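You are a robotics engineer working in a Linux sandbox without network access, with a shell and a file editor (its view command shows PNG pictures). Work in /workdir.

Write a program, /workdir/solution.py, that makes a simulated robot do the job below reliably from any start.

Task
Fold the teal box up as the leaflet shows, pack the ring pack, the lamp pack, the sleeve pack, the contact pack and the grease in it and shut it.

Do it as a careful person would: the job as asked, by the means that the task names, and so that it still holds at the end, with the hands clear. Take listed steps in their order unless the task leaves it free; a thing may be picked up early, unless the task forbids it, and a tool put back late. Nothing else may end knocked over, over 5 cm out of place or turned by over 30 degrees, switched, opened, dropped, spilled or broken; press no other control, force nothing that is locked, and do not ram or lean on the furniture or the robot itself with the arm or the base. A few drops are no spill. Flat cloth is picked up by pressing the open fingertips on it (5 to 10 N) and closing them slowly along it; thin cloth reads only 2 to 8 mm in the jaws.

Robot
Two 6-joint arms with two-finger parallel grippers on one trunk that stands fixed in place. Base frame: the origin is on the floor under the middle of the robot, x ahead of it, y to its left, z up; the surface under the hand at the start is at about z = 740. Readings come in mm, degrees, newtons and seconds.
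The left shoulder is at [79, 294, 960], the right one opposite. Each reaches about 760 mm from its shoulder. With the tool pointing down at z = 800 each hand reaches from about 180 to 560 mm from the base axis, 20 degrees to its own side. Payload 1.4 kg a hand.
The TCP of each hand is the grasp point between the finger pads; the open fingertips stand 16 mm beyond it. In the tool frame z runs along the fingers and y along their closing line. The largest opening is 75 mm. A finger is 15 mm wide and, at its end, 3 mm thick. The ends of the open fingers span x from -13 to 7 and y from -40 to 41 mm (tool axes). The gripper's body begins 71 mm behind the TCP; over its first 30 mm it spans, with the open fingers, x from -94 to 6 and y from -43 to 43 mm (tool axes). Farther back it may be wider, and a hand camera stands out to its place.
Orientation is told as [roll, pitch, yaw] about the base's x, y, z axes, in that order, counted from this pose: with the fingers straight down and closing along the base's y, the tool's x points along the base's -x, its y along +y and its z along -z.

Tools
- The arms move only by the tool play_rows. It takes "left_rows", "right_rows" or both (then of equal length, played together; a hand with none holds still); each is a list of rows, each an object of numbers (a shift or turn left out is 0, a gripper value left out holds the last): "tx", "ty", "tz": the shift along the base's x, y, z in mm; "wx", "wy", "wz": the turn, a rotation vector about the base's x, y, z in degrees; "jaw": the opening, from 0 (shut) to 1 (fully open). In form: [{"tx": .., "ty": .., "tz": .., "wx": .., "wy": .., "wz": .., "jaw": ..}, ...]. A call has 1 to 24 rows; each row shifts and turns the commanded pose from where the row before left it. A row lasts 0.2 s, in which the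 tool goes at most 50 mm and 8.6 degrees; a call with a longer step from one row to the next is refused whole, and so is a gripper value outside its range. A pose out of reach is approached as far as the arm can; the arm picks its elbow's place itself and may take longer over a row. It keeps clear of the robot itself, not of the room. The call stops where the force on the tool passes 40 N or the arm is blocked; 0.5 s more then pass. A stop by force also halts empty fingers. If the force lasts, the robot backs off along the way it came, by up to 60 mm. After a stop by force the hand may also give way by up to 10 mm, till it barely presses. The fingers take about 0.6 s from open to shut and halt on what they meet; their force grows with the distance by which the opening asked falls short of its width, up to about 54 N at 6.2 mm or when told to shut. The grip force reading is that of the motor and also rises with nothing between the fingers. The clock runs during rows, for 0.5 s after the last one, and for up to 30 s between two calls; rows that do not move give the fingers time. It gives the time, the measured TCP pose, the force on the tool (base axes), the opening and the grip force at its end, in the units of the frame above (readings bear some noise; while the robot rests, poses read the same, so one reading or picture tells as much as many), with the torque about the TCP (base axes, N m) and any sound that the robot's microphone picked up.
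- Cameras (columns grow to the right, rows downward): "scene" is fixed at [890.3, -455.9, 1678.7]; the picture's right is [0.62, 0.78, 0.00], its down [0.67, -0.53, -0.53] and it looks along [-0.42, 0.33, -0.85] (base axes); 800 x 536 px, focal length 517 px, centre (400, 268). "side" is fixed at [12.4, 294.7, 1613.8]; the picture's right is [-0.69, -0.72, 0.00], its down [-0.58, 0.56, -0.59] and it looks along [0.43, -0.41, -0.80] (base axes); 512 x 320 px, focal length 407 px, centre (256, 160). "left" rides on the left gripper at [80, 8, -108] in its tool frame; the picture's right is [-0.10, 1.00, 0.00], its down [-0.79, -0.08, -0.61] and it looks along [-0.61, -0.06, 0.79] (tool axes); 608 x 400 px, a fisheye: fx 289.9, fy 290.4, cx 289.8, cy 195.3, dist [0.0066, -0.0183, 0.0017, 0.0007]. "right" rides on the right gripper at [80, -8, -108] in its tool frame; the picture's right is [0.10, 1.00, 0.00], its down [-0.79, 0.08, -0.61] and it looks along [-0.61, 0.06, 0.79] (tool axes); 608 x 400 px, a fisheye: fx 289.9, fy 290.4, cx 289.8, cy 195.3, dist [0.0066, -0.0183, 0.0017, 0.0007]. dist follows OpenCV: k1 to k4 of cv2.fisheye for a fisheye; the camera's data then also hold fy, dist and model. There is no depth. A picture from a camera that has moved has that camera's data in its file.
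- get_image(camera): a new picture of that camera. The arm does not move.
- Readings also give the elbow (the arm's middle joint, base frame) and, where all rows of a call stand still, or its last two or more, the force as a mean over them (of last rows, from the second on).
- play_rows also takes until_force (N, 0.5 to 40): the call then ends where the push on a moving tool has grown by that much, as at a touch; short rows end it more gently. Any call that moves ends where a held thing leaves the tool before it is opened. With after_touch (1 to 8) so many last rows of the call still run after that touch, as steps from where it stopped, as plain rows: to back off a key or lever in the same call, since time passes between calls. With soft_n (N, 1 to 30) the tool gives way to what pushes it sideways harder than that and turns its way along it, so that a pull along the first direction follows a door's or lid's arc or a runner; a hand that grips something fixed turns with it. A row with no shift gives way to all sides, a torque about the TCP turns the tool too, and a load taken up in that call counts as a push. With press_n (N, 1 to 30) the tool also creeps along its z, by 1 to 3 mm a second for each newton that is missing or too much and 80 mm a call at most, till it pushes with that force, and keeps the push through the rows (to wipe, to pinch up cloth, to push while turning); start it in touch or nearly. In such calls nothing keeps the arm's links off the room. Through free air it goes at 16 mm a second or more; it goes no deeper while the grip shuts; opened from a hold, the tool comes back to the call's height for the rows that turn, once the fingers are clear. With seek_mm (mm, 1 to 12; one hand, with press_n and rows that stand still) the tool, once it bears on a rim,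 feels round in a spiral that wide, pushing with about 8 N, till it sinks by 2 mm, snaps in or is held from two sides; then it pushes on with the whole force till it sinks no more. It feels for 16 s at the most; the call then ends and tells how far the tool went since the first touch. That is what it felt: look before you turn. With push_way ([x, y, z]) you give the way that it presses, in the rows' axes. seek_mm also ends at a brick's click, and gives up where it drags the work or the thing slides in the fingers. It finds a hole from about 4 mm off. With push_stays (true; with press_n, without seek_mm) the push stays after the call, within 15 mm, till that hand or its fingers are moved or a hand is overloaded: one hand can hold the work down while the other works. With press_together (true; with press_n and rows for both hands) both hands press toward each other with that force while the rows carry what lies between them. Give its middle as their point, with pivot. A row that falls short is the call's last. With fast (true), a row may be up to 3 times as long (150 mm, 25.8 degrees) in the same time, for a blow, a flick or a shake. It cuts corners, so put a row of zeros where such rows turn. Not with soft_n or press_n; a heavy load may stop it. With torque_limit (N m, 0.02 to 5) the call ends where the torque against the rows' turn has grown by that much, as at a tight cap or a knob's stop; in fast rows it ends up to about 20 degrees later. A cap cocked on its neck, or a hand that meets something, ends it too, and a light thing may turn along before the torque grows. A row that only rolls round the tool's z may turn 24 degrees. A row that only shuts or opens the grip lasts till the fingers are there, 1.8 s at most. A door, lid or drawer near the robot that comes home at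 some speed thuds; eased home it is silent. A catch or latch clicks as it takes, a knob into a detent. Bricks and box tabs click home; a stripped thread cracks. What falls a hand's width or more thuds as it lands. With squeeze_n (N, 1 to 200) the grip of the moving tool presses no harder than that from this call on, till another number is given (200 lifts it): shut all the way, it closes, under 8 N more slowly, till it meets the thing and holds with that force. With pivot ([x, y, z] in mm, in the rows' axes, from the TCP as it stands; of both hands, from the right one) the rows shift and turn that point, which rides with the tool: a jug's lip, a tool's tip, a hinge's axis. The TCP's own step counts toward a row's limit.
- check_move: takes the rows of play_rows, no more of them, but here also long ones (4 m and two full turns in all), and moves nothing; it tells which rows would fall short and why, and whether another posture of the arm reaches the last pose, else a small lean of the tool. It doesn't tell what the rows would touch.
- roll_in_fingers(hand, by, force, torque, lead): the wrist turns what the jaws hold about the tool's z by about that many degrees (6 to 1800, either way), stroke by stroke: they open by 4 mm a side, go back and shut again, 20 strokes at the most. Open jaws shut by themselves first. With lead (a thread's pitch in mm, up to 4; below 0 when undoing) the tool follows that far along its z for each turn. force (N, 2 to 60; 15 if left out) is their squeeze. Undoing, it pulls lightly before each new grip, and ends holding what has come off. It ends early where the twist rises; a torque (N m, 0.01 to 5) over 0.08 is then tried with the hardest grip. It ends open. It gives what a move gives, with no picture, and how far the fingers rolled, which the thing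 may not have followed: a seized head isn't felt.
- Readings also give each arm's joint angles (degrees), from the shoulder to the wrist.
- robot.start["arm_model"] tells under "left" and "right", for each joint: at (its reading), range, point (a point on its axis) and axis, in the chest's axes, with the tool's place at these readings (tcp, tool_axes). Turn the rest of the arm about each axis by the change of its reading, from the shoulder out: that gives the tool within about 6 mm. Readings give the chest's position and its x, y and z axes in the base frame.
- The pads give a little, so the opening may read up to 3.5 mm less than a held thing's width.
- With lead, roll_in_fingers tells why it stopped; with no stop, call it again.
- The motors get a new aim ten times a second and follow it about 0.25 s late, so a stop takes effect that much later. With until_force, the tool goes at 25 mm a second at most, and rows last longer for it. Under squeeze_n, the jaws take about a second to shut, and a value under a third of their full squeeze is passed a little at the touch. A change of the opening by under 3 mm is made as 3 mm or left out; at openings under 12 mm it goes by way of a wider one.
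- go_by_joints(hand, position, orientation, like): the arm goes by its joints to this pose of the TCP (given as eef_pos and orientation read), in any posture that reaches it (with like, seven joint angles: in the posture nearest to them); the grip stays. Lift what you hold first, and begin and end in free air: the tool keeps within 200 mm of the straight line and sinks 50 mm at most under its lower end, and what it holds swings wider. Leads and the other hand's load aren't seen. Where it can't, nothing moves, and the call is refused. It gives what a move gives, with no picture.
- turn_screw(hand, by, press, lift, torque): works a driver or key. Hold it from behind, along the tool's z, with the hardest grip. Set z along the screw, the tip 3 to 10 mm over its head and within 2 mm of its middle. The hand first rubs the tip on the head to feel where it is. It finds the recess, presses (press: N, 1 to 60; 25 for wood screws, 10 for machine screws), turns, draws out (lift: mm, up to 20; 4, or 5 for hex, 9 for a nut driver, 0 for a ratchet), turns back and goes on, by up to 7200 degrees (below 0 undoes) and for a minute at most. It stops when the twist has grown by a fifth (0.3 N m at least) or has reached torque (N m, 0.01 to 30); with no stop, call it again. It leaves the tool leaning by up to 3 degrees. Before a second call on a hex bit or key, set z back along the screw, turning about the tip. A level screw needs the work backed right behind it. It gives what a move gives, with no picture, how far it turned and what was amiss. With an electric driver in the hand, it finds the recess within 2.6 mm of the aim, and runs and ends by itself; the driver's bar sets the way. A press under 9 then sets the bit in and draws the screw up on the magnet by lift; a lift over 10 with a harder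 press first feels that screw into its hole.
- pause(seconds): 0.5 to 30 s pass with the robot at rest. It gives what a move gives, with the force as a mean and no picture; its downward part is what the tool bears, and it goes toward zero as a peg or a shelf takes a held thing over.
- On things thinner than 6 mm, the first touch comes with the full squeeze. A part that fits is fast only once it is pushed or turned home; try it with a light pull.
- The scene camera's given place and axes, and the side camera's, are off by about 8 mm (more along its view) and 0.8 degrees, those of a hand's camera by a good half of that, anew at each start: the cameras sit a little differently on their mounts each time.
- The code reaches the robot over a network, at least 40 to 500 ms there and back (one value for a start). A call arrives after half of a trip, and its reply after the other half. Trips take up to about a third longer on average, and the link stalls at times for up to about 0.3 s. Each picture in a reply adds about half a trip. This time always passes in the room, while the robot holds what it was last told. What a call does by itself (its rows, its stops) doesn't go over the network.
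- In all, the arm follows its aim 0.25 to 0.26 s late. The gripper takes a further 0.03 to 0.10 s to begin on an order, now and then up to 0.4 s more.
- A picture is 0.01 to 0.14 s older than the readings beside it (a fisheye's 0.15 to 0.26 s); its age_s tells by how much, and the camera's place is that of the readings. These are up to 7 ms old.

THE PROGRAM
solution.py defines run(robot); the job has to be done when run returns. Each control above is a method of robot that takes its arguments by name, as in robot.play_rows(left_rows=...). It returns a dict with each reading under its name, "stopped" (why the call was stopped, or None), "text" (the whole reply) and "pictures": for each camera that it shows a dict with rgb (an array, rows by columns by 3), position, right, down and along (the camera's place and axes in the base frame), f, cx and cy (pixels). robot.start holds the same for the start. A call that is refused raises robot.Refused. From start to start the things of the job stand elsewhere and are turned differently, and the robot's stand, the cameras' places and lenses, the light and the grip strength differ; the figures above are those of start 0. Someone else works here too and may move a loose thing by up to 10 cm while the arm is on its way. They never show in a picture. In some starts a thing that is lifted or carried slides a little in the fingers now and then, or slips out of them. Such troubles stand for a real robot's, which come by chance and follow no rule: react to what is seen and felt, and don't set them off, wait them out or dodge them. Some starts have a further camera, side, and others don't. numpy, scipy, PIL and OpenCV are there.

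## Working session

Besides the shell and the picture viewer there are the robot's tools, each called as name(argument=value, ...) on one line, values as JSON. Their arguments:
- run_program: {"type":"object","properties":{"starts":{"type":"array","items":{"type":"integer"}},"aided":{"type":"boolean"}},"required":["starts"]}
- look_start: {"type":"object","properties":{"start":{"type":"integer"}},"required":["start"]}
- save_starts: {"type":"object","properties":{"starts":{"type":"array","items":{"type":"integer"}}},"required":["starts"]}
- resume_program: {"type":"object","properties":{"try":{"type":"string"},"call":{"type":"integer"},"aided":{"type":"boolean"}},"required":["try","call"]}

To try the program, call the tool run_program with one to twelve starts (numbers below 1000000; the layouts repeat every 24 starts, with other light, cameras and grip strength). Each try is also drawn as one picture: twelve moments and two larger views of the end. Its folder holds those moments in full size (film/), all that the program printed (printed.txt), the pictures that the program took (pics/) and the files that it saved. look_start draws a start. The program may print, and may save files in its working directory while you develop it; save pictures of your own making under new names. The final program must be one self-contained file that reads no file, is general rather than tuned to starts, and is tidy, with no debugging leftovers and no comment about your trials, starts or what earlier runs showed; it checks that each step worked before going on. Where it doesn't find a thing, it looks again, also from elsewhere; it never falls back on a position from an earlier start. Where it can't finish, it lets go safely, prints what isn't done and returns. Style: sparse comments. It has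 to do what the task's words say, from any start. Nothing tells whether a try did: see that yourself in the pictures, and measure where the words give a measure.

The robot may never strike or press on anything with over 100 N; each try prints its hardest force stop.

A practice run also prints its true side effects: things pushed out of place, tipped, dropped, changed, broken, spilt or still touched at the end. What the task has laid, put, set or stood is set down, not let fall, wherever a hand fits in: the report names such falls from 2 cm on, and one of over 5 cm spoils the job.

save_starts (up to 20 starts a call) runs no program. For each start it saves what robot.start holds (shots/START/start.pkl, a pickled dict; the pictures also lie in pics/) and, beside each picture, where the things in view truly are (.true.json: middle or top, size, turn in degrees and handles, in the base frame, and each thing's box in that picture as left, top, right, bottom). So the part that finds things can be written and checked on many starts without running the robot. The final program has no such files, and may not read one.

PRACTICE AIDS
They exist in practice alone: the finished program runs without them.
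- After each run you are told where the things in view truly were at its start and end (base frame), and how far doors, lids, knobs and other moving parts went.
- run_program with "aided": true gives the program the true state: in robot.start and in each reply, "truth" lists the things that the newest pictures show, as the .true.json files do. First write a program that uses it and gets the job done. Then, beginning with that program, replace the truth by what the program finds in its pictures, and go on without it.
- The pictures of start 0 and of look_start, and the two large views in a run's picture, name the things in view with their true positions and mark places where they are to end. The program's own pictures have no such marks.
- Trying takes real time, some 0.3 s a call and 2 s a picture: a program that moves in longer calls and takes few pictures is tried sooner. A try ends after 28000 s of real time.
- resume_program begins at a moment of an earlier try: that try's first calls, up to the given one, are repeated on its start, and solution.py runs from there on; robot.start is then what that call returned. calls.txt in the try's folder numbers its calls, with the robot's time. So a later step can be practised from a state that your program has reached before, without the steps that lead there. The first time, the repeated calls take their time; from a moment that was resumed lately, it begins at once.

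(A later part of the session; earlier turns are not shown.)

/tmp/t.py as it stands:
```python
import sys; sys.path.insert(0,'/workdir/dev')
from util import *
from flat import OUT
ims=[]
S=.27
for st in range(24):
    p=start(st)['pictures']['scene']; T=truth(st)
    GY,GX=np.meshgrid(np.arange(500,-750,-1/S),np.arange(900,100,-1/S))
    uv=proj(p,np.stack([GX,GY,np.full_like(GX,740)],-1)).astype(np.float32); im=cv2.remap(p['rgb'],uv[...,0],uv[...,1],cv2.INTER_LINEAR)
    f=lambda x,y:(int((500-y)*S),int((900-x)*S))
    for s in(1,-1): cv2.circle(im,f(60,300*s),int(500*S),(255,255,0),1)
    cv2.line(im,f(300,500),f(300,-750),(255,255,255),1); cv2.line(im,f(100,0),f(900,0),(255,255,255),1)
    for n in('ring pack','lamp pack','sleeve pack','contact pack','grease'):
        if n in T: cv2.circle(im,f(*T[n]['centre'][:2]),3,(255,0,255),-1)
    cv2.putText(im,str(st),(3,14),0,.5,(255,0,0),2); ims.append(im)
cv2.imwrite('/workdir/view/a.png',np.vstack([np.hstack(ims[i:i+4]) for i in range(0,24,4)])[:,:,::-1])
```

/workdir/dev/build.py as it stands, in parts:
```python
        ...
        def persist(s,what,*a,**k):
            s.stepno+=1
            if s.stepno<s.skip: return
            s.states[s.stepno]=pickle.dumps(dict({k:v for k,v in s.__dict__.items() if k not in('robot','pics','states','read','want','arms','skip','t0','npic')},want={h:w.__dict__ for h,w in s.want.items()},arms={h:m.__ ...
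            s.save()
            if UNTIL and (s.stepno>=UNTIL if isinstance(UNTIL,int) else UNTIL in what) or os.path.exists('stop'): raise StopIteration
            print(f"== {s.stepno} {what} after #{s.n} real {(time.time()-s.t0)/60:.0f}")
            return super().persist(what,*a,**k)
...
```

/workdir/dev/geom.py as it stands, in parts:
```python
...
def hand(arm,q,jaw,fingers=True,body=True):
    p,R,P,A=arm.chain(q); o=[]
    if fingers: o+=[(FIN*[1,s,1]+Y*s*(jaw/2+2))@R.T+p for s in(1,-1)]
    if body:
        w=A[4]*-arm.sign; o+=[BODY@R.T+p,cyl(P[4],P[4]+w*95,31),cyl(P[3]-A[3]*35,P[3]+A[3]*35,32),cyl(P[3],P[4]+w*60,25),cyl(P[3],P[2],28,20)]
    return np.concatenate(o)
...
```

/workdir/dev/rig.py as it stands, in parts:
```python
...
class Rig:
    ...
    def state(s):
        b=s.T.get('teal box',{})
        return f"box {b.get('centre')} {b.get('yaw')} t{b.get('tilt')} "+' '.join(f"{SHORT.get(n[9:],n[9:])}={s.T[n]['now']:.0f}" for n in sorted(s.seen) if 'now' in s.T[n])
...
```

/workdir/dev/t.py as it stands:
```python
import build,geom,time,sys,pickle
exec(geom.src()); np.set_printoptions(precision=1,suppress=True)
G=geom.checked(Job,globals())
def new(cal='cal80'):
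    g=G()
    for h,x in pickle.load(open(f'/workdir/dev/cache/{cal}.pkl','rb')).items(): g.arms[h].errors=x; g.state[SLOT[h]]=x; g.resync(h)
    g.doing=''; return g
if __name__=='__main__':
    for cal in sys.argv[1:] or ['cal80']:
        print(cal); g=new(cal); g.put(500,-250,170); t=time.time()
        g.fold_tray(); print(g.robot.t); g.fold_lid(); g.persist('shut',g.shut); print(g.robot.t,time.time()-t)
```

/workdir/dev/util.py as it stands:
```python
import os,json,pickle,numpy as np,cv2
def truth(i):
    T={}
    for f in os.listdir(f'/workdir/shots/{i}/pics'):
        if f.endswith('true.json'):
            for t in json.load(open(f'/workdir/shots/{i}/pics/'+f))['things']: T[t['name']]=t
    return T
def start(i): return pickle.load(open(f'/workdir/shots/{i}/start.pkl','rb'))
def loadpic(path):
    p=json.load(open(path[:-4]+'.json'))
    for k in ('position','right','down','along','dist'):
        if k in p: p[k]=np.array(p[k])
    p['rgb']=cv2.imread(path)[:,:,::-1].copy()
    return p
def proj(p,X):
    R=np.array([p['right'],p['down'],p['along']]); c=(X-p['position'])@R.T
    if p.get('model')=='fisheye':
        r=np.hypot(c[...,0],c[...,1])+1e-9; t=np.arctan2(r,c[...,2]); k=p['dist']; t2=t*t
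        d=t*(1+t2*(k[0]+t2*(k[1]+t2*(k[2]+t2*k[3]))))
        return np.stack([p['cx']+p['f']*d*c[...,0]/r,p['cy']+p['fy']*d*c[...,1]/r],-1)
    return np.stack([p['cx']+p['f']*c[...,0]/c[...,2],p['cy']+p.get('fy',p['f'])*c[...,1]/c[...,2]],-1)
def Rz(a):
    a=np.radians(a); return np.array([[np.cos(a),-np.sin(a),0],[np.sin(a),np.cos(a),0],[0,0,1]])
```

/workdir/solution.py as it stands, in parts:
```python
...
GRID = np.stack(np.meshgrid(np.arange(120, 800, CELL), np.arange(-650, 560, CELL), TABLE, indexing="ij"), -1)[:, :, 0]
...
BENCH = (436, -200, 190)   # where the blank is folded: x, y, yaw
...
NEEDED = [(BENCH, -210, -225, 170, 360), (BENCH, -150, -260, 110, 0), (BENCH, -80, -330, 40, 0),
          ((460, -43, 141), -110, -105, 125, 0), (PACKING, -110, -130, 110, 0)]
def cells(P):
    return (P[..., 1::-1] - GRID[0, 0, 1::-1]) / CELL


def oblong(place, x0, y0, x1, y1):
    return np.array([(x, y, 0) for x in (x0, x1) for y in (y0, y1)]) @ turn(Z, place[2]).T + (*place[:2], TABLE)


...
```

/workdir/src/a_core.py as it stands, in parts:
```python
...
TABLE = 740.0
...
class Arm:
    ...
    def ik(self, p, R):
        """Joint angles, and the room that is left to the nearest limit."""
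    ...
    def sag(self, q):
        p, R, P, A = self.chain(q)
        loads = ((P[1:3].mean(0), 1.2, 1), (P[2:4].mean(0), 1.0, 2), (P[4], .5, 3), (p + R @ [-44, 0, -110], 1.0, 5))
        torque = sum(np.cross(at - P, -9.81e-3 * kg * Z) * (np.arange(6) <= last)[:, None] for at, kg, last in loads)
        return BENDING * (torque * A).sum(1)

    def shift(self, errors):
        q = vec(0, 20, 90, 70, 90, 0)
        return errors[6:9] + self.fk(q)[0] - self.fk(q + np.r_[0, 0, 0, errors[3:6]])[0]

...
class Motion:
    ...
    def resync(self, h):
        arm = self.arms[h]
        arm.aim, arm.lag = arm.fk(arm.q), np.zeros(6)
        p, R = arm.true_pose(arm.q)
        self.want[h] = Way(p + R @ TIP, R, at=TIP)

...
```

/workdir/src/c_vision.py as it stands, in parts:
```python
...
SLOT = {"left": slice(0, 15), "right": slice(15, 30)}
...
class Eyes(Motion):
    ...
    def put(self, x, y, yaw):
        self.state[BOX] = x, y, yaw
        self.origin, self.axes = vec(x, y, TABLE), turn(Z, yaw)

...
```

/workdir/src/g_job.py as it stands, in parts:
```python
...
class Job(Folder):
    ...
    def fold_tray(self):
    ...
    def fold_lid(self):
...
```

```bash
cd /workdir/runs; sed -n '/== 2/,$p' 067_start32/out.txt | cut -c1-190 | head -120
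```

```text
== 2 sliding the blank into place after #13 real 1
#14 bring t=20 l[69 -170 95] e[-1 0 2] F[4 1 0] o0/42 r[-49 131 97] e[1 1 4] F[3 3 0] o0/36 | 
#15 bring t=26 l[121 160 7] e[-3 -11 -96] F[5 -7 9] o0/43 r[-130 337 1] e[16 -13 -102] F[5 -2 7] o0/36 | 458,-162,179 
#16 bring t=28 l[123 169 99] e[-1 -2 -4] F[0 0 0] o0/42 r[-144 349 99] e[2 0 -4] F[1 0 -2] o0/35 | 456,-170,180 
#17 look t=30 r[68 137 175] e[0 -1 0] F[-3 1 0] o0/35 | 
 fit right ok 182/3 e[2.2 -2.3 0.4] 
#19 look t=31 l[54 -170 168] e[1 -2 -7] F[1 0 0] o0/43 | 
 fit left ok 212/13 e[1.2 -1.2 0.5] 
#21 bring t=33 l[70 -173 88] e[0 -3 -5] F[-2 2 -1] o0/42 r[-48 131 94] e[2 1 1] F[6 0 -1] o0/35 | 
#22 bring t=37 l[102 -121 101] e[-1 -2 -2] F[1 -1 1] o0/42 r[-74 154 100] e[1 2 -3] F[-6 1 -1] o0/35 | 457,-195,186 
#23 look t=39 r[64 137 175] e[-4 -1 0] F[-2 0 1] o0/36 | 
 fit right ok 185/4 e[1.6 -1.9 0.3] 
#25 look t=41 l[48 -174 177] e[2 1 2] F[1 -2 -1] o0/43 | 
 fit left ok 208/6 e[1. -0.9 0.4] 
#27 bring t=42 l[70 -171 93] e[0 -1 0] F[-3 3 0] o0/42 r[-49 132 95] e[1 2 2] F[-4 1 0] o0/36 | 
#28 bring t=46 l[80 -163 101] e[-4 -4 -2] F[-1 2 0] o0/42 r[-57 132 101] e[1 1 -2] F[-4 1 -1] o0/36 | 458,-197,187 
#29 look t=48 r[64 134 175] e[-4 -4 0] F[-2 0 0] o0/36 | 
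 fit right ok 185/6 e[0.8 -1.8 0.3] 
#31 look t=49 l[44 -179 179] e[0 -3 4] F[1 -2 0] o0/42 | 
 fit left ok 207/5 e[0.3 -1. 0.5] 
== 3 raising the near side after #32 real 3
#33 park t=52 l[62 -510 188] e[-1 1 -2] F[3 -2 -2] o0/42 | 
#34 crack t=54 r[124 -152 96] e[0 0 2] F[1 2 1] o75/0 | 
#35 crack t=56 r[122 -145 2] e[-2 -9 3] F[-2 -5 4] o75/1 | 
#36 crack t=58 r[123 -73 2] e[1 -3 -1] F[1 0 17] o74/0 | 
#37 crack t=59 r[123 -76 2] e[0 -6 -1] F[-4 -1 18] o68/9 | 458,-196,187 
#38 crack t=62 r[121 -67 -3] e[-2 3 -6] F[1 -2 6] o36/0 | 459,-200,188 RFe=7
#39 crack t=64 r[124 -70 112] e[1 0 -1] F[2 1 -2] o75/0 | 458,-201,188 
#40 look t=66 r[124 -58 173] e[1 -1 -2] F[0 0 -2] o75/0 | 
 fit right ok 182/6 e[2.4 0.9 0.2] 
#42 park t=67 l[56 -514 189] e[-1 0 -1] F[-1 0 0] o0/42 | 
#43 crack t=68 r[125 -152 94] e[1 0 0] F[3 3 1] o75/0 | 
#44 crack t=71 r[123 -146 2] e[-1 -11 4] F[-1 -5 3] o75/0 | 
#45 crack t=72 r[126 -76 2] e[2 -4 -1] F[-3 0 19] o75/0 | 
#46 crack t=74 r[125 -76 2] e[1 -4 -1] F[-1 -2 19] o68/11 | 458,-198,188 
#47 crack t=76 r[122 -75 5] e[-2 -3 2] F[-2 -3 8] o54/6 | 461,-205,189 RFe=61
#48 crack t=78 r[125 -72 112] e[1 -1 -1] F[1 1 -2] o75/0 | 460,-205,189 RFe=27
#49 look t=80 r[124 -59 173] e[1 0 -2] F[0 0 -1] o75/0 | 
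 fit right ok 186/7 e[2.6 0.5 0.3] 
#51 hold t=83 r[2 201 98] e[2 1 0] F[5 -2 0] o0/38 | 
#52 hold t=86 r[7 199 -4] e[7 -1 -7] F[-1 2 19] o0/37 | 
#53 look t=89 l[97 -173 175] e[2 -1 0] F[2 -4 -1] o0/42 | 
 fit left ok 193/3 e[2.1 -0.8 0.4] 
#55 twist t=93 l[135 -178 79] e[1 -1 -2] F[-2 2 -2] o34/0 | 
#56 twist t=95 l[136 -160 30] e[2 -2 1] F[0 -1 5] o34/0 | 
#57 twist t=97 l[133 -115 25] e[-2 2 4] F[1 -2 2] o34/0 | 
#58 twist t=98 l[132 -116 24] e[-2 1 3] F[0 -1 1] o2/55 | RFe=30
#59 twist t=104 l[102 -92 127] e[-15 0 1] F[-2 0 0] o2/55 | 461,-214,189 t22 z792 RBe=-1 B=2 RFe=1 Lid=20
#60 twist t=105 l[118 -94 123] e[1 -2 -3] F[1 -1 -4] o2/55 | 461,-214,189 t22 z791 B=3 Lid=19
#61 twist t=108 l[117 -126 185] e[1 -1 -2] F[1 0 -3] o22/0 | 459,-205,189 t1 z742 RBe=1 R=54 B=-2 RFe=18 Lid=2 LBe=1
#62 look t=110 l[107 -156 176] e[-1 0 1] F[0 0 0] o22/0 | I=1
 fit left ok 186/6 e[-0.3 -1.9 0.4] 
== 4 sliding the blank into place after #63 real 6
#64 rise t=113 r[4 197 106] e[1 0 -4] F[0 -1 -1] o0/38 | Lid=3
#65 bring t=114 l[74 -172 96] e[4 -2 3] F[2 -4 0] o0/41 r[-48 130 92] e[2 0 -1] F[6 -1 -1] o0/37 | F=1 T=1
#66 bring t=118 l[97 -180 100] e[0 2 -3] F[-3 4 -1] o0/42 r[-26 118 100] e[0 2 -3] F[3 -2 -3] o0/37 | 442,-200,189 B=0 Lid=4 F=0 T=0 I=0
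#67 look t=119 r[69 137 175] e[1 -1 0] F[-1 0 1] o0/38 | 
 fit right ok 194/9 e[1. -2.3 0.1] 
#69 look t=121 l[42 -179 177] e[1 0 2] F[2 -3 -1] o0/42 | 
 fit left ok 179/1 e[0.7 -1.8 0.2] 
== 5 raising the far side after #70 real 7
#71 park t=124 l[29 -513 189] e[-2 0 -1] F[-4 1 2] o0/42 | 
#72 crack t=126 r[-126 -155 96] e[-2 -2 2] F[9 4 -2] o75/0 | LFe=1
#73 crack t=128 r[-125 -149 1] e[-1 -14 3] F[-2 -5 3] o75/0 | 
#74 crack t=130 r[-120 -78 -2] e[5 -3 -5] F[1 1 15] o75/0 | 
#75 crack t=132 r[-121 -78 -2] e[5 -4 -5] F[-1 -1 15] o66/6 | 442,-198,189 
#76 crack t=134 r[-122 -80 2] e[3 -6 -1] F[0 -3 10] o55/6 | 443,-205,190 LFe=53
#77 crack t=137 r[-122 -76 108] e[3 -1 -5] F[6 2 -2] o75/0 | LFe=22
#78 look t=138 r[-18 -56 173] e[2 -1 -2] F[-3 -1 0] o75/0 | 
 fit right ok 142/9 e[1.4 0.1 0.6] 
#80 hold t=140 r[-1 200 100] e[-1 0 2] F[-6 3 1] o0/42 | 
#81 hold t=144 r[4 200 -3] e[4 0 -6] F[1 0 21] o0/42 | 443,-205,190 t0 z743 B=-2 Lid=2
#82 look t=146 l[8 -196 177] e[3 -1 2] F[2 -2 0] o0/42 | 
 fit left ok 198/8 e[0.2 -1.4 0.4] 
#84 twist t=149 l[-134 -178 84] e[1 -1 3] F[-8 4 -2] o34/0 | 
#85 twist t=151 l[-133 -161 30] e[2 -2 1] F[5 -4 2] o34/0 | 
#86 twist t=153 l[-136 -116 24] e[-2 1 3] F[5 -2 2] o34/0 | 
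#87 twist t=155 l[-137 -116 23] e[-2 0 2] F[1 0 0] o2/55 | 443,-205,190 t0 z744 LFe=30
#88 twist t=160 l[-100 -92 130] e[17 0 3] F[4 -1 0] o2/55 | 444,-214,190 t22 z791 B=2 Lid=20 LFe=0 LBe=-2
#89 twist t=162 l[-118 -94 125] e[-1 -2 -2] F[3 -2 0] o2/55 | 444,-213,190 t22 z790 B=3 Lid=18 LFe=1
#90 twist t=164 l[-117 -126 181] e[-1 -1 -6] F[1 0 -2] o22/0 | 443,-204,190 t1 z742 B=-2 Lid=2 LFe=15 LBe=0 L=55
#91 look t=166 l[0 -149 173] e[0 0 -2] F[-2 4 1] o22/0 | T=1 I=1
 fit left ok 150/4 e[0.3 -2.5 -0. ] 
== 6 creasing the near side after #92 real 9
#93 hold t=168 l[0 -168 103] e[0 2 5] F[-3 5 0] o0/42 | F=1
#94 hold t=171 l[1 -172 3] e[1 -2 0] F[0 0 22] o0/42 | F=0 T=0 I=0
#95 rise t=173 r[3 196 106] e[2 -2 -4] F[-5 2 -2] o0/42 | Lid=3
#96 look t=175 r[93 37 175] e[-2 -1 0] F[-2 0 1] o0/43 | 
 fit right ok 201/3 e[1.4 -0.7 0.5] 
#98 lay t=178 r[148 -1 96] e[2 -1 0] F[-4 0 1] o0/42 | 
#99 lay t=180 r[133 -1 28] e[17 -1 -3] F[6 0 4] o0/43 | 443,-204,190 R=56 B=0
#100 lay t=182 r[101 -1 29] e[14 -1 -3] F[6 1 0] o0/42 | R=94
#101 lay t=183 r[99 -1 27] e[28 -1 -5] F[8 0 3] o0/42 | R=98 F=-1
#102 lay t=184 r[97 -1 26] e[39 -1 -5] F[9 1 6] o0/42 | R=100 F=-2 T=1
#103 lay t=185 r[97 -1 26] e[40 -1 -5] F[8 0 5] o0/42 | 
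#104 lay t=186 r[83 0 14] e[39 0 -9] F[12 2 8] o0/42 | 459,-199,194 t1 z742 R=103 B=1 RFe=17 T=2
#105 lay t=190 r[88 1 0] e[27 1 -7] F[2 0 10] o0/42 | 459,-199,194 R=102 B=0 T=1
#106 lay t=193 r[139 -1 101] e[3 -1 -1] F[0 0 -2] o0/43 | 460,-199,194 R=55 F=0 T=0
#107 look t=196 r[97 38 175] e[1 0 0] F[1 0 0] o0/42 | 
 fit right ok 215/21 e[-11.1 -4.9 2.1] R:74/55 RFe:8/17 HELPED
#109 look t=198 r[133 32 174] e[2 0 -1] F[-1 0 0] o0/42 | 
 fit right ok 206/3 e[0.7 -0.2 0.5] 
#111 lay t=201 r[146 0 96] e[0 0 0] F[-5 0 0] o0/42 | 
#112 lay t=203 r[132 -1 30] e[15 -1 -2] F[5 1 3] o0/42 | R=58
#113 lay t=205 r[100 -2 28] e[13 -2 -3] F[9 0 1] o0/42 | R=96
#114 lay t=206 r[99 -3 26] e[27 -3 -6] F[11 1 2] o0/42 | R=98
#115 lay t=207 r[92 -1 25] e[35 -1 -6] F[9 2 0] o0/42 | 465,-197,196 R=99 F=-1 T=1
#116 lay t=208 r[91 -1 25] e[35 -1 -7] F[7 1 2] o0/42 | 467,-196,196 
#117 lay t=209 r[81 0 15] e[38 0 -7] F[9 1 7] o0/42 | 477,-192,199 R=102 F=-2
#118 lay t=213 r[86 0 -1] e[26 0 -8] F[2 2 10] o0/42 | 
#119 lay t=216 r[139 0 99] e[3 0 -3] F[0 0 -2] o0/42 | R=56 F=0 T=0
#120 look t=219 r[132 30 173] e[1 -1 -2] F[0 0 0] o0/43 | 
 fit right ok 287/2 e[0.5 -0.8 0.5] RFe:3/17
#122 look t=220 r[131 24 175] e[1 -1 0] F[1 0 0] o0/43 | 
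 fit right ok 210/3 e[1.3 -1.6 0.4] 
#124 lay t=223 r[148 0 96] e[2 0 0] F[-2 1 0] o0/42 | 
#125 lay t=226 r[130 -2 30] e[13 -2 -1] F[5 1 3] o0/42 | R=61
#126 lay t=227 r[99 -1 29] e[13 -1 -3] F[7 1 0] o0/42 | R=97 RFe=16
#127 lay t=228 r[99 -2 28] e[26 -2 -4] F[7 0 2] o0/42 | 
#128 lay t=229 r[91 -1 26] e[32 -1 -5] F[12 0 3] o0/42 | 483,-190,201 R=102 F=-2 T=1
```

```bash
cd /workdir/runs; sed -n '/== 6/,$p' 067_start8/out.txt | cut -c1-170 | grep -v "look\|hold" | head -42; echo; grep -h "==\|fit.*\(BAD\|HELP\|:\)" 067_start0/out.txt | cut -c1-120
```

```text
== 6 creasing the near side after #83 real 9
#86 rise t=163 r[6 197 106] e[3 0 -4] F[-5 1 -1] o0/43 | Lid=3
 fit right ok 210/4 e[2.3 -1.8 0.3] 
#89 lay t=168 r[147 -2 95] e[1 -2 -1] F[-5 1 0] o0/42 | 
#90 lay t=171 r[134 -2 28] e[17 -2 -4] F[7 1 4] o0/42 | 437,-204,189 R=56 B=0
#91 lay t=172 r[100 -1 28] e[13 -1 -3] F[7 1 2] o0/42 | R=97
#92 lay t=173 r[99 -2 27] e[27 -2 -5] F[9 1 4] o0/42 | R=98
#93 lay t=174 r[96 -2 26] e[38 -2 -5] F[8 1 6] o0/43 | 437,-204,189 t1 z742 R=104 B=1 F=-2 T=2
#94 lay t=175 r[95 -2 26] e[38 -2 -5] F[10 2 6] o0/42 | 437,-204,189 t1 z743 R=106 F=-3
#95 lay t=176 r[87 -1 16] e[44 -1 -7] F[11 2 9] o0/43 | 448,-201,192 R=103 RFe=15 B=0 F=-2 T=1
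#96 lay t=181 r[92 -1 5] e[31 -1 -2] F[4 2 19] o0/42 | R=101 F=-1
#97 lay t=184 r[138 -3 98] e[2 -3 -4] F[1 0 -1] o0/42 | R=57 RFe=14 F=0 T=0
 fit right ok 204/2 e[2.4 -1.3 0.2] 
 fit right ok 273/3 e[-0. -3.1 0.6] R:65/57
#102 lay t=192 r[148 0 95] e[1 0 -1] F[-2 1 0] o0/42 | 
#103 lay t=194 r[128 -2 27] e[12 -2 -4] F[7 0 2] o0/42 | R=59
#104 lay t=196 r[98 -1 27] e[12 -1 -4] F[6 0 2] o0/43 | R=94
#105 lay t=197 r[96 -2 27] e[23 -2 -5] F[7 0 4] o0/42 | R=98
#106 lay t=198 r[94 -2 27] e[31 -2 -5] F[9 0 4] o0/42 | R=103 F=-2 T=1
#107 lay t=199 r[91 -2 27] e[35 -2 -5] F[13 1 7] o0/42 | 448,-201,192 t1 z743 R=108 B=1 F=-3 T=2 I=1
#108 lay t=200 r[85 -1 14] e[41 -1 -8] F[11 1 8] o0/42 | 459,-197,195 R=102 B=0 F=-1 T=1 I=0
#109 lay t=204 r[89 -2 5] e[28 -2 -2] F[5 3 17] o0/42 | 460,-197,195 R=101
#110 lay t=207 r[138 -2 99] e[2 -2 -3] F[0 -1 -4] o0/42 | R=58 F=0 T=0
 fit right ok 205/17 e[-7. -9. 2.4] R:81/58 LFe:2/15 L:44/54 HELPED
 fit right ok 285/3 e[0.8 -1.1 0.3] 
#115 lay t=215 r[148 -2 96] e[2 -2 -1] F[0 -1 0] o0/42 | 
#116 lay t=218 r[128 -2 29] e[12 -2 -2] F[4 1 2] o0/42 | R=62
#117 lay t=219 r[98 -2 29] e[11 -2 -3] F[1 1 3] o0/42 | R=98
#118 lay t=220 r[97 -2 28] e[23 -2 -3] F[9 -1 2] o0/42 | R=100 F=-1
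#119 lay t=222 r[94 -3 28] e[31 -3 -4] F[9 1 6] o0/42 | 460,-197,195 t1 z742 R=106 B=1 F=-2 T=1
#120 lay t=222 r[92 -3 27] e[36 -3 -4] F[9 1 5] o0/42 | 460,-196,195 t1 z743 R=110 F=-4 T=2 I=1
#121 lay t=224 r[80 -2 19] e[37 -2 -3] F[11 2 8] o0/43 | 462,-196,195 RBe=-2 R=137 RFe=-1 B=0 F=0 T=0 I=0
#122 lay t=228 r[81 -2 14] e[20 -2 6] F[2 2 20] o0/43 | RBe=-17 R=144 RFe=-18
#123 lay t=231 r[140 -2 98] e[3 -2 -3] F[1 1 -2] o0/42 | RBe=-3 R=82 RFe=-3
 fit right ok 240/3 e[1.5 -0.7 0.5] 
#126 let_go t=237 l[52 -243 25] e[40 -64 -71] F[-2 2 -1] o0/42 | 437,-162,198 
#127 let_go t=239 r[145 27 266] e[2 1 0] F[5 -1 -6] o0/42 | 
#128 rise t=241 l[95 -312 36] e[41 -67 -74] F[-2 5 -1] o0/42 | 
#129 park t=243 l[43 -581 118] e[47 -67 -72] F[-5 1 -2] o0/42 | 
#130 park t=244 r[156 65 195] e[0 1 5] F[-6 0 2] o0/42 | Lid=4
Not done: creasing the near side (it failed every time), and all that comes after it.

== 1 clearing the table after #13 real 1
== 2 sliding the blank into place after #35 real 3
== 3 raising the near side after #47 real 4
== 4 sliding the blank into place after #105 real 11
== 5 raising the far side after #112 real 11
== 6 creasing the near side after #187 real 19
 fit right ok 225/6 e[1.7 -1.6 -0.1] RBe:1/-9
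== 7 creasing the far side after #230 real 24
== 8 folding the far back ear after #257 real 28
```

```bash
cd /workdir/runs; for i in 8 32 9 0 17 20; do echo; echo S$i; grep -h "crack.* o[0-9]*/[0-9]* .*Fe=\|twist.* [RL]=\|STOP" 067_start$i/out.txt | sed 's/.*\(STOP[^]]*\]\).*/\1/; s/.*| //' | grep -o "STOP.*\|[RL]Fe=[-0-9]*\| [RL]=[0-9]*" | tr '\n' ' '; done; echo; grep -n -B3 -A6 STOP 067_start17/out.txt | cut -c1-200 | head -50
```

```text
S8
RFe=53 RFe=22  R=55 RFe=16 LFe=1 LFe=53 LFe=22 LFe=15  L=54 
S32
RFe=7 RFe=61 RFe=27  R=54 RFe=18 LFe=1 LFe=53 LFe=22 LFe=15  L=55 
S9
RFe=55 RFe=23  R=54 RFe=16 LFe=1 LFe=53 LFe=22  L=55 LFe=15 
S0
RFe=16 RFe=14  R=54 LFe=1 LFe=0 LFe=1 LFe=0 LFe=1 LFe=52 LFe=23 LFe=15  L=55 STOP stopped in row 17 (right hand): the arm was blocked (hand on something outside); the commanded pose is now the measured one ['stops so far: 1'] 
S17
STOP stopped in row 16 (left hand): the force on the tool passed its limit at 40 N (the readings are from after the stop); the commanded pose is now the measured one ['stops so far: 1, the hardest at 40 N'] RFe=53 RFe=23 STOP stopped in row 6 (left hand): the force on the tool passed its limit at 40 N (the readings are from after the stop); the commanded pose is now the measured one ['stops so far: 2, the hardest at 40 N']  R=55 RFe=18 LFe=1 LFe=54 LFe=24  L=54 LFe=14 
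S20
RFe=54 RFe=23  R=54 RFe=17 LFe=1 LFe=53 LFe=22  L=55 LFe=14 
78-#73 carry_to t=129 l[328 -513 97] e[2 0 -4] F[0 -2 -2] o49/0 | 
79-== 2 sliding the blank into place after #73 real 6
80-#74 bring t=132 l[72 -170 96] e[2 0 3] F[6 -4 1] o0/39 r[-47 130 94] e[3 0 1] F[2 0 -1] o0/33 | 
81:#75 bring t=135 STOP stopped in row 16 (left hand): the force on the tool passed its limit at 40 N (the readings are from after the stop); the commanded pose is now the measured one ['stops so far:
82-sliding the blank into place: stopped in row 16 (left hand): the force on the tool passed its limit at 40 N (the readings are from after the stop); the commanded pose is now the measured one
83-#76 let_go t=138 ['stops so far: 1, the hardest at 40 N'] l[207 -203 89] e[10 -7 -10] F[0 0 -1] o0/0 | 
84-#77 let_go t=140 ['stops so far: 1, the hardest at 40 N'] r[15 84 91] e[10 -1 -11] F[0 0 -1] o0/33 | 
85-#78 park t=143 ['stops so far: 1, the hardest at 40 N'] l[337 -546 184] e[7 -3 -6] F[-5 0 1] o0/0 | 
86-#79 park t=145 ['stops so far: 1, the hardest at 40 N'] r[232 44 183] e[5 -5 -7] F[-6 -1 2] o0/33 | 
87-#80 look t=148 ['stops so far: 1, the hardest at 40 N'] l[159 -171 173] e[11 -2 -2] F[0 0 0] o0/0 | 
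--
170- fit left ok 199/5 e[0.6 -1.5 -0.5] 
171-#162 twist t=291 ['stops so far: 1, the hardest at 40 N'] l[134 -177 79] e[0 0 -2] F[0 1 3] o34/0 | 
172-#163 twist t=293 ['stops so far: 1, the hardest at 40 N'] l[135 -160 30] e[1 -2 1] F[0 -2 3] o34/0 | 
173:#164 twist t=295 STOP stopped in row 6 (left hand): the force on the tool passed its limit at 40 N (the readings are from after the stop); the commanded pose is now the measured one ['stops so far
174-raising the near side: stopped in row 6 (left hand): the force on the tool passed its limit at 40 N (the readings are from after the stop); the commanded pose is now the measured one
175-#165 let_go t=298 ['stops so far: 2, the hardest at 40 N'] l[127 -169 99] e[-1 -2 -4] F[0 2 -6] o59/0 | 
176-#166 let_go t=300 ['stops so far: 2, the hardest at 40 N'] r[11 198 90] e[5 -1 -10] F[0 1 -2] o0/35 | 
177-#167 park t=305 ['stops so far: 2, the hardest at 40 N'] l[46 -492 185] e[1 0 -5] F[-2 1 0] o59/0 | 
178-#168 park t=306 ['stops so far: 2, the hardest at 40 N'] r[126 103 183] e[3 1 -7] F[-5 1 1] o0/34 | 
179-#169 look t=309 ['stops so far: 2, the hardest at 40 N'] l[60 -152 173] e[0 -3 -2] F[3 -5 -3] o59/0 | 
```

```bash
cd /workdir/runs; sed -n '/== 3/,/== 4/p' 067_start0/out.txt | cut -c1-170 | grep -v "look\|hold\|park" | head -34; echo ...; sed -n '/== 7/,$p' 067_start0/out.txt | cut -c1-200 | grep -v "look\|hold" | head -42
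```

```text
== 3 raising the near side after #47 real 4
#49 crack t=97 r[124 -153 95] e[0 -1 2] F[-2 0 1] o75/0 | 
#50 crack t=99 r[121 -153 5] e[-3 -17 7] F[-1 -7 3] o75/1 | 
#51 crack t=101 r[120 -81 6] e[-1 -3 3] F[4 4 22] o74/0 | 
#52 crack t=103 r[120 -83 6] e[-1 -5 3] F[1 0 22] o68/6 | 438,-189,192 
#53 crack t=105 r[118 -73 -2] e[-3 4 -5] F[4 -3 12] o29/0 | 439,-189,192 
#54 crack t=108 r[122 -78 111] e[1 0 -2] F[3 1 -3] o75/0 | 
 fit right ok 232/9 e[2.1 -2.5 -0.1] 
#58 crack t=113 r[125 -152 95] e[1 1 1] F[5 3 0] o75/0 | 
#59 crack t=116 r[121 -151 5] e[-3 -16 7] F[-2 -7 3] o75/1 | 
#60 crack t=118 r[120 -79 6] e[-1 -3 3] F[0 2 21] o74/0 | 
#61 crack t=120 r[120 -82 6] e[-1 -5 3] F[1 1 22] o69/5 | 438,-186,191 
#62 crack t=123 r[118 -72 -2] e[-3 5 -5] F[4 -2 12] o30/0 | 
#63 crack t=125 r[121 -76 110] e[1 0 -3] F[2 1 -2] o75/0 | 
 fit right ok 195/10 e[2.4 -2. 0.5] 
#67 crack t=130 r[126 -155 97] e[2 -2 3] F[1 1 2] o75/0 | 
#68 crack t=133 r[122 -154 5] e[-2 -18 7] F[-1 -7 5] o75/0 | 
#69 crack t=135 r[121 -83 6] e[0 -4 3] F[1 3 22] o75/0 | 
#70 crack t=137 r[121 -85 6] e[-1 -6 3] F[1 1 22] o68/7 | 437,-183,191 
#71 crack t=140 r[118 -73 -3] e[-3 6 -6] F[5 -2 12] o26/0 | 438,-183,191 
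#72 crack t=142 r[123 -79 110] e[1 0 -3] F[1 1 -1] o75/0 | 
 fit right ok 187/11 e[2.2 -2.1 0.1] 
#76 crack t=148 r[126 -154 94] e[2 -1 0] F[6 4 0] o75/0 | 
#77 crack t=150 r[121 -152 5] e[-3 -17 7] F[0 -4 5] o75/0 | 
#78 crack t=152 r[120 -81 6] e[0 -4 3] F[5 3 24] o75/0 | 
#79 crack t=154 r[120 -82 6] e[-1 -5 3] F[2 1 22] o68/6 | 437,-180,190 
#80 crack t=156 r[118 -73 -2] e[-3 4 -5] F[0 -2 7] o28/0 | 
#81 crack t=159 r[122 -77 109] e[1 1 -4] F[2 1 -3] o75/0 | 
 fit right ok 179/11 e[2.5 -1.7 0.6] 
#85 crack t=164 r[126 -152 96] e[2 1 3] F[5 4 -1] o75/0 | 
#86 crack t=167 r[121 -152 5] e[-3 -16 7] F[-1 -6 5] o75/1 | 
#87 crack t=169 r[119 -79 6] e[-1 -2 3] F[-1 3 23] o74/0 | 
#88 crack t=171 r[119 -81 6] e[-1 -4 3] F[1 1 22] o67/6 | 436,-176,190 
#89 crack t=173 r[117 -79 4] e[-3 -2 1] F[4 -3 14] o45/0 | 437,-178,190 RFe=16
...
== 7 creasing the far side after #230 real 24
 fit right ok 146/2 e[0.4 -2.9 0.1] 
#233 lay t=478 r[-144 1 101] e[3 1 5] F[-7 0 -1] o0/42 | 
#234 lay t=481 r[-130 0 44] e[-14 0 12] F[-8 0 0] o0/41 | L=69
#235 lay t=483 r[-98 1 46] e[-11 1 15] F[-4 0 3] o0/42 | F=-2 T=1 L=103
#236 lay t=484 r[-87 1 45] e[-13 1 14] F[-5 0 2] o0/42 | 475,-160,203 t1 z744 F=-6 T=3 I=2 B=1 L=115 LBe=0
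#237 lay t=486 r[-72 -1 32] e[-11 -1 10] F[-7 0 5] o0/41 | 475,-160,203 F=0 T=0 I=0 LFe=-1 B=0 L=136 LBe=-2
#238 lay t=490 ['the right forearm leant on something, up to 8 N'] r[-82 -1 20] e[-14 -1 13] F[-2 1 9] o0/42 | 
#239 lay t=493 r[-134 0 99] e[3 0 -2] F[0 -1 -2] o0/42 | LFe=8 L=78 LBe=-1
 fit right ok 145/2 e[1.1 -4.2 -0.3] 
 fit right ok 148/2 e[1.2 -4.5 -0.3] 
#244 lay t=503 r[-145 0 102] e[2 0 6] F[11 0 1] o0/42 | 
#245 lay t=506 ['the right forearm leant on something, up to 7 N'] r[-124 4 40] e[-8 4 9] F[-4 1 0] o0/42 | L=86
#246 lay t=508 r[-84 5 30] e[3 5 -2] F[2 0 1] o0/41 | F=-2 T=1 I=1 LFe=3 L=130
#247 lay t=509 r[-79 3 29] e[-5 3 6] F[-7 1 2] o0/42 | F=0 T=0 I=0 LFe=0 L=135
#248 lay t=510 r[-75 4 29] e[-7 4 6] F[0 0 2] o0/42 | 473,-160,202 LFe=-1 L=136 LBe=-2
#249 lay t=515 STOP stopped in row 17 (right hand): the arm was blocked (hand on something outside); the commanded pose is now the measured one ['stops so far: 1'] r[-98 4 35] e[-28 4 28] F[-1 -1 0] o
creasing the far side: stopped in row 17 (right hand): the arm was blocked (hand on something outside); the commanded pose is now the measured one
#250 let_go t=518 ['stops so far: 1'] l[13 -182 86] e[5 -10 -12] F[-3 5 -1] o0/41 | L=118
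#251 let_go t=521 ['stops so far: 1'] r[-57 3 104] e[19 -1 -18] F[-1 0 -2] o0/42 | 424,-190,208 LFe=7 L=81
#252 park t=523 ['stops so far: 1'] l[-40 -491 183] e[4 -6 -7] F[-5 3 1] o0/41 | 
#253 park t=527 ['stops so far: 1'] r[201 65 175] e[14 -3 -15] F[-3 -1 2] o0/41 | 
 fit left ok 139/14 e[-0.2 -3.5 0.2] 
 fit right ok 201/1 e[0.1 -3.7 0.1] 
== 8 folding the far back ear after #257 real 28
#260 sweep t=541 ['stops so far: 1'] r[-118 119 84] e[17 -3 -12] F[9 -5 0] o0/42 | 
#261 sweep t=546 ['stops so far: 1'] r[-99 60 18] e[-17 12 2] F[1 2 3] o0/41 | 415,-193,205 t1 z745 F=-2 T=1 I=1 B=-6 L=113 LBe=16
#262 sweep t=549 ['stops so far: 1'] r[-10 50 83] e[17 -8 -18] F[1 -1 -2] o0/42 | 375,-202,194 t0 z743 F=-1 T=0 B=-2 L=81 LBe=11
 fit right ok 123/0 e[2.5 -2.7 0.2] 
#265 sweep t=557 ['stops so far: 1'] r[-116 120 83] e[19 -2 -13] F[10 -6 0] o0/42 | 
#266 sweep t=562 ['stops so far: 1'] r[-96 61 11] e[-13 12 -5] F[-2 2 0] o0/41 | 362,-201,190 t1 z745 T=1 B=-6 L=112 LBe=18
#267 sweep t=565 ['stops so far: 1'] r[-8 58 83] e[19 0 -18] F[1 0 -4] o0/41 | 323,-202,180 t0 z743 B=-2 L=81 LBe=11
 fit right ok 142/3 e[3.8 -2.6 -0.1] 
#270 sweep t=572 ['stops so far: 1'] r[-117 125 83] e[18 3 -13] F[5 -3 0] o0/42 | 
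#271 sweep t=578 ['stops so far: 1'] r[-102 64 12] e[-20 15 -4] F[-2 4 0] o0/42 | 315,-199,178 t1 z745 F=-2 B=-6 L=112 LBe=19
#272 sweep t=581 ['stops so far: 1'] r[-10 64 84] e[16 6 -17] F[-2 -2 -3] o0/42 | 279,-192,167 t0 z743 F=0 T=0 I=0 B=-3 L=82 LBe=11
 fit right ok 154/7 e[2.7 -2.5 0.6] 
#275 let_go t=587 ['stops so far: 1'] l[46 -215 32] e[36 -35 -59] F[0 1 -1] o0/42 | 243,-189,161 t34 z736 B=-2
#276 let_go t=590 ['heard: thud, thud', 'stops so far: 1'] r[-76 110 254] e[0 -1 2] F[1 -1 -3] o0/42 | 302,-88,149 t15 z29 
#277 rise t=591 ['stops so far: 1'] l[84 -251 50] e[39 -36 -60] F[-4 3 -1] o0/41 | 
#278 park t=594 ['stops so far: 1'] l[96 -529 130] e[37 -36 -60] F[-3 0 0] o0/41 | 
#279 park t=595 ['stops so far: 1'] r[-70 93 194] e[-1 0 4] F[-4 -1 1] o0/42 | 
```

```bash
cd /workdir/runs; sed -n '80,172p' 067_start17/out.txt | sed "s/\['stops so far[^]]*\]//" | cut -c1-170 | grep "bring\|==\|crack.*Fe=\|fit.*\(BAD\|HELP\|:\)\|hold\|co=" | head -50; grep -h "hold t=.*F\[[-0-9 ]* [12][0-9]\]" 067_start{8,32,9,0,20}/out.txt | cut -c1-70; grep -h edge 067_*/out.txt | cut -c1-60; grep -n "stopped\|STOP" 067_start17/calls.txt | head; tail -3 067_start17/calls.txt | cut -c1-300
```

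```text
#74 bring t=132 l[72 -170 96] e[2 0 3] F[6 -4 1] o0/39 r[-47 130 94] e[3 0 1] F[2 0 -1] o0/33 | 
#75 bring t=135 STOP stopped in row 16 (left hand): the force on the tool passed its limit at 40 N (the readings are from after the stop); the commanded pose is now the m
#84 bring t=152  l[81 -174 90] e[11 -4 -3] F[0 0 1] o0/0 r[-42 124 89] e[8 -6 -4] F[9 -1 0] o0/33 | 
#85 bring t=157  l[208 -208 95] e[7 -7 -8] F[0 0 -2] o0/0 r[16 56 93] e[7 -3 -10] F[-8 1 0] o0/33 | 451,-201,191 
#90 bring t=163  l[77 -178 86] e[7 -8 -7] F[-2 3 0] o0/0 r[-43 123 87] e[7 -7 -6] F[9 -3 0] o0/33 | 
#91 bring t=166  l[93 -185 94] e[7 -9 -9] F[3 -6 -1] o0/0 r[-26 119 94] e[7 -6 -9] F[0 0 -2] o0/33 | 446,-201,190 
== 3 raising the near side after #95 real 8
#154 crack t=274  r[118 -79 9] e[-4 -5 6] F[1 -5 11] o55/7 | 438,-181,188 RFe=53
#155 crack t=276  r[122 -72 114] e[0 2 1] F[5 2 -1] o75/0 | RFe=23
#158 hold t=281  r[2 202 100] e[2 2 2] F[5 -2 0] o0/35 | 
#159 hold t=284  r[4 202 0] e[4 2 -3] F[-3 2 20] o0/35 | 
#43 hold t=74 r[5 199 -5] e[5 -1 -8] F[-3 1 20] o0/39 | 
#72 hold t=133 r[5 199 -4] e[5 -1 -7] F[-3 2 20] o0/42 | 437,-205,189 
#85 hold t=161 l[3 -171 3] e[3 -1 0] F[3 -2 22] o0/42 | F=0 T=0 I=0
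#52 hold t=86 r[7 199 -4] e[7 -1 -7] F[-1 2 19] o0/37 | 
#81 hold t=144 r[4 200 -3] e[4 0 -6] F[1 0 21] o0/42 | 443,-205,190 t0
#94 hold t=171 l[1 -172 3] e[1 -2 0] F[0 0 22] o0/42 | F=0 T=0 I=0
#47 hold t=74 r[2 201 2] e[2 1 -1] F[1 0 24] o0/44 | 
#70 hold t=122 r[3 200 1] e[3 0 -2] F[-2 2 21] o0/45 | 442,-198,188 t1
#83 hold t=148 l[4 -172 -2] e[4 -2 -5] F[0 2 18] o0/45 | T=0 I=0
#94 hold t=184 r[1 201 5] e[1 1 2] F[2 -2 24] o0/42 | 
#176 hold t=359 r[4 200 4] e[4 0 1] F[0 0 22] o0/41 | 443,-179,193 t0 
#189 hold t=390 l[5 -169 -2] e[5 1 -5] F[2 -2 18] o0/41 | 443,-179,193
#259 hold t=538 ['stops so far: 1'] l[9 -181 -3] e[9 -11 -6] F[0 3 25]
#135 hold t=224 r[3 202 3] e[3 2 0] F[1 0 22] o0/38 | 
#173 hold t=297 r[2 203 3] e[2 3 0] F[1 -1 23] o0/38 | 448,-197,189 t0
#186 hold t=323 l[5 -172 1] e[5 -2 -2] F[-2 5 17] o0/41 | F=0 I=0 T=0
edge (np.float64(-0.19999999999999984), 218) goods {'ri': ar
edge (np.float64(-0.19999999999999984), 226) goods {'ri': ar
edge (np.float64(-0.19999999999999984), 272) goods {'ri': ar
edge (np.float64(-0.21999999999999986), 272) goods {'ri': ar
edge (np.float64(-0.21999999999999986), 274) goods {'ri': ar
edge (np.float64(-0.21999999999999986), 230) goods {'ri': ar
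277 513.1 s play_rows
278 515.3 s play_rows
279 516.4 s play_rows
```

View /workdir/runs/067_start0/film.png

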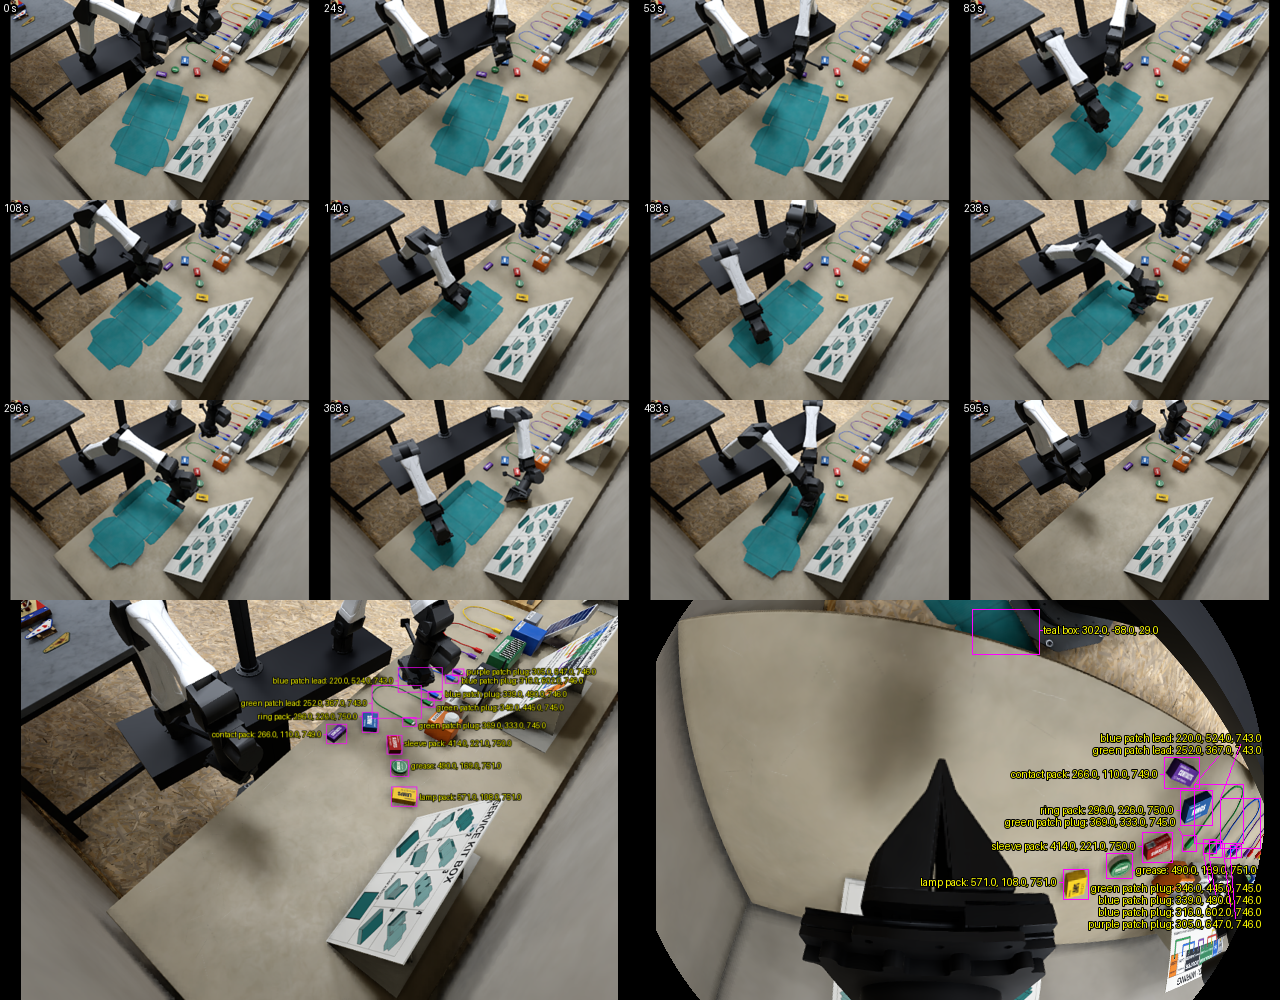

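```bash
cd /workdir/runs; ls -d 04[5-8]*; grep -o " R=[0-9]*\| L=[0-9]*\|^#[0-9]* [a-z_]*\| [RL]Fe=[-0-9]*\| F=[0-9]*" 047_start80/out.txt | tr '\n' ' ' | cut -c1-1500; echo; echo; grep -o " R=[0-9]*\| L=[0-9]*\|^#[0-9]* [a-z_]*\| [RL]Fe=[-0-9]*\| F=[0-9]*" 045_start80/out.txt | tr '\n' ' '| cut -c1-2500; echo; sed -n '/== 6/,/== 7/p' 067_start0/out.txt | grep "lay" | tail -12 | cut -c1-150; sed -n 1,49p ../dev/e1.py | grep -n "def twist" -A16
```

```text
045_start104
045_start56
045_start8
045_start80
046_start80
047_start80
048_start80
#62 go  L=72  RFe=72  R=72 #63 front  LFe=77 #64 go #65 go  R=76 #66 go  R=74 #67 front #68 go #69 go  F=10  R=76 #70 go  F=70  LFe=82  RFe=83 #71 go  RFe=89  R=91 #72 go  F=90  LFe=101  L=73  RFe=90 #73 go  LFe=109  L=81 #74 go  LFe=105  L=92 #75 go  LFe=92  L=89 #76 go  LFe=90  L=90 #77 go  F=86  LFe=89  L=89  RFe=89 


#1 park #2 drag #3 go #4 go #5 drag #6 go #7 drag #8 go #9 park #10 crease #11 go #12 go #13 go #14 crease  LFe=12 #15 go #16 crease #17 go #18 go #19 go #20 crease  LFe=66 #21 go  LFe=30 #22 crease #23 go #24 go #25 go #26 crease #27 go #28 crease #29 go #30 go #31 go #32 crease  RFe=54 #33 go  RFe=23 #34 hold #35 go #36 ear #37 go #38 go #39 go  RFe=28 #40 go  F=  RFe=2 #41 go  F=  RFe=-18 #42 go  RFe=-20 #43 go  RFe=0 #44 go  R=85 #45 ear #46 go #47 go  LFe=26 #48 go  F=1  LFe=22 #49 go  F=  LFe=17 #50 go  LFe=-4  L=69 

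#213 lay t=439 r[71 1 20] e[10 1 12] F[3 1 19] o0/42 | RFe=-15 R=143 RBe=-14
#214 lay t=442 r[139 -1 101] e[3 -1 -1] F[0 0 -2] o0/42 | RFe=-2 R=82 RBe=-1
#219 lay t=451 r[149 -1 99] e[2 -1 3] F[-5 1 0] o0/42 | 
#220 lay t=453 r[118 0 35] e[2 0 3] F[6 -1 1] o0/42 | 
#221 lay t=455 r[90 0 34] e[4 0 2] F[6 0 -1] o0/41 | R=114
#222 lay t=456 r[88 0 34] e[6 0 2] F[5 1 0] o0/42 | R=119
#223 lay t=457 r[79 0 27] e[10 0 4] F[9 0 5] o0/42 | RFe=-3 R=137 RBe=-3
#224 lay t=459 r[78 0 27] e[15 0 4] F[8 0 6] o0/42 | RFe=-5 R=138 RBe=-5
#225 lay t=460 r[78 0 26] e[20 0 4] F[9 1 4] o0/41 | RFe=-8 R=140 RBe=-7
#226 lay t=461 r[77 0 26] e[25 0 3] F[8 1 6] o0/42 | RFe=-10 R=141 RBe=-9
#227 lay t=466 r[77 1 21] e[15 1 14] F[4 1 20] o0/41 | RFe=-26 R=147 RBe=-25
#228 lay t=468 r[138 -1 102] e[2 -1 1] F[-5 0 -1] o0/42 | RFe=-4 R=86 RBe=-9
```

```bash
cd /workdir/runs; grep STOP 067_start17/out.txt | sed 's/.*N.\]//' | cut -c1-200; sed -n '85,88p' 067_start17/out.txt | cut -c1-20; grep -A1 "^#80 look" 067_start17/out.txt | tail -1; cd ../dev; cat > sw.py <<'E'
# offline: table area that hands sweep below 32 mm, against NEEDED
from t import *
class H(G):
    def call(s,name,**a):
        r=super().call(name,**a)
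        for pose,jaw in s.robot.trace:
            for h in s.arms:
                if h+'_rows' in a:
                    m=s.arms[h]; q=m.ik(*pose[h])[0]; B=geom.hand(m,q+m.errors[:6]+m.sag(q),jaw[h])+m.shift(m.errors)
                    c=np.round(cells(B)).astype(int); ok=(c>=0).all(1)&(c<s.low.shape[::-1]).all(1)
                    np.minimum.at(s.low,(c[ok,1],c[ok,0]),B[ok,2]-TABLE)
        return r
g=H(); g.lim=(-99,-99,-99); g.low=np.full(GRID.shape[:2],999.); g.doing=''
for h,x in pickle.load(open('/workdir/dev/cache/cal80.pkl','rb')).items(): g.arms[h].errors=x; g.state[SLOT[h]]=x; g.resync(h)
g.put(*BENCH); g.edge=(-.21,220); g.fold_tray(); g.fold_lid(); g.persist('shut',g.shut)
low=ndimage.minimum_filter(g.low,3); im=np.full((*low.shape,3),255,np.uint8); im[low<110]=(200,255,255); im[low<70]=(120,220,255); im[low<32]=(80,80,255)
im=cv2.resize(im,None,fx=5,fy=5,interpolation=0)
for p in NEEDED: cv2.polylines(im,[cv2.convexHull((cells(oblong(*p))*5+2).astype(np.int32))],True,(255,0,0),1)
for v in range(-600,600,100): cv2.line(im,(v+650,0),(v+650,999),(0,0,0) if v==0 else (170,170,170))
for v in range(200,800,100): cv2.line(im,(0,v-120),(1300,v-120),(0,0,0) if v==400 else (170,170,170))
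cv2.imwrite('/workdir/view/a.png',im[::-1,::-1][:,150:])
E
python3 sw.py
```

```text
 l[186 -187 7] e[-114 22 -96] F[1 -1 0] o0/0 r[-12 85 11] e[-81 68 -92] F[3 1 0] o0/33 | 510,-246,178 
 l[132 -137 26] e[-2 -20 5] F[-1 1 -1] o34/0 | 
#78 park t=143 ['sto
#79 park t=145 ['sto
#80 look t=148 ['sto
 fit left ok 216/11 
 fit left ok 216/11 e[0.4 -0.4 0. ] 
```

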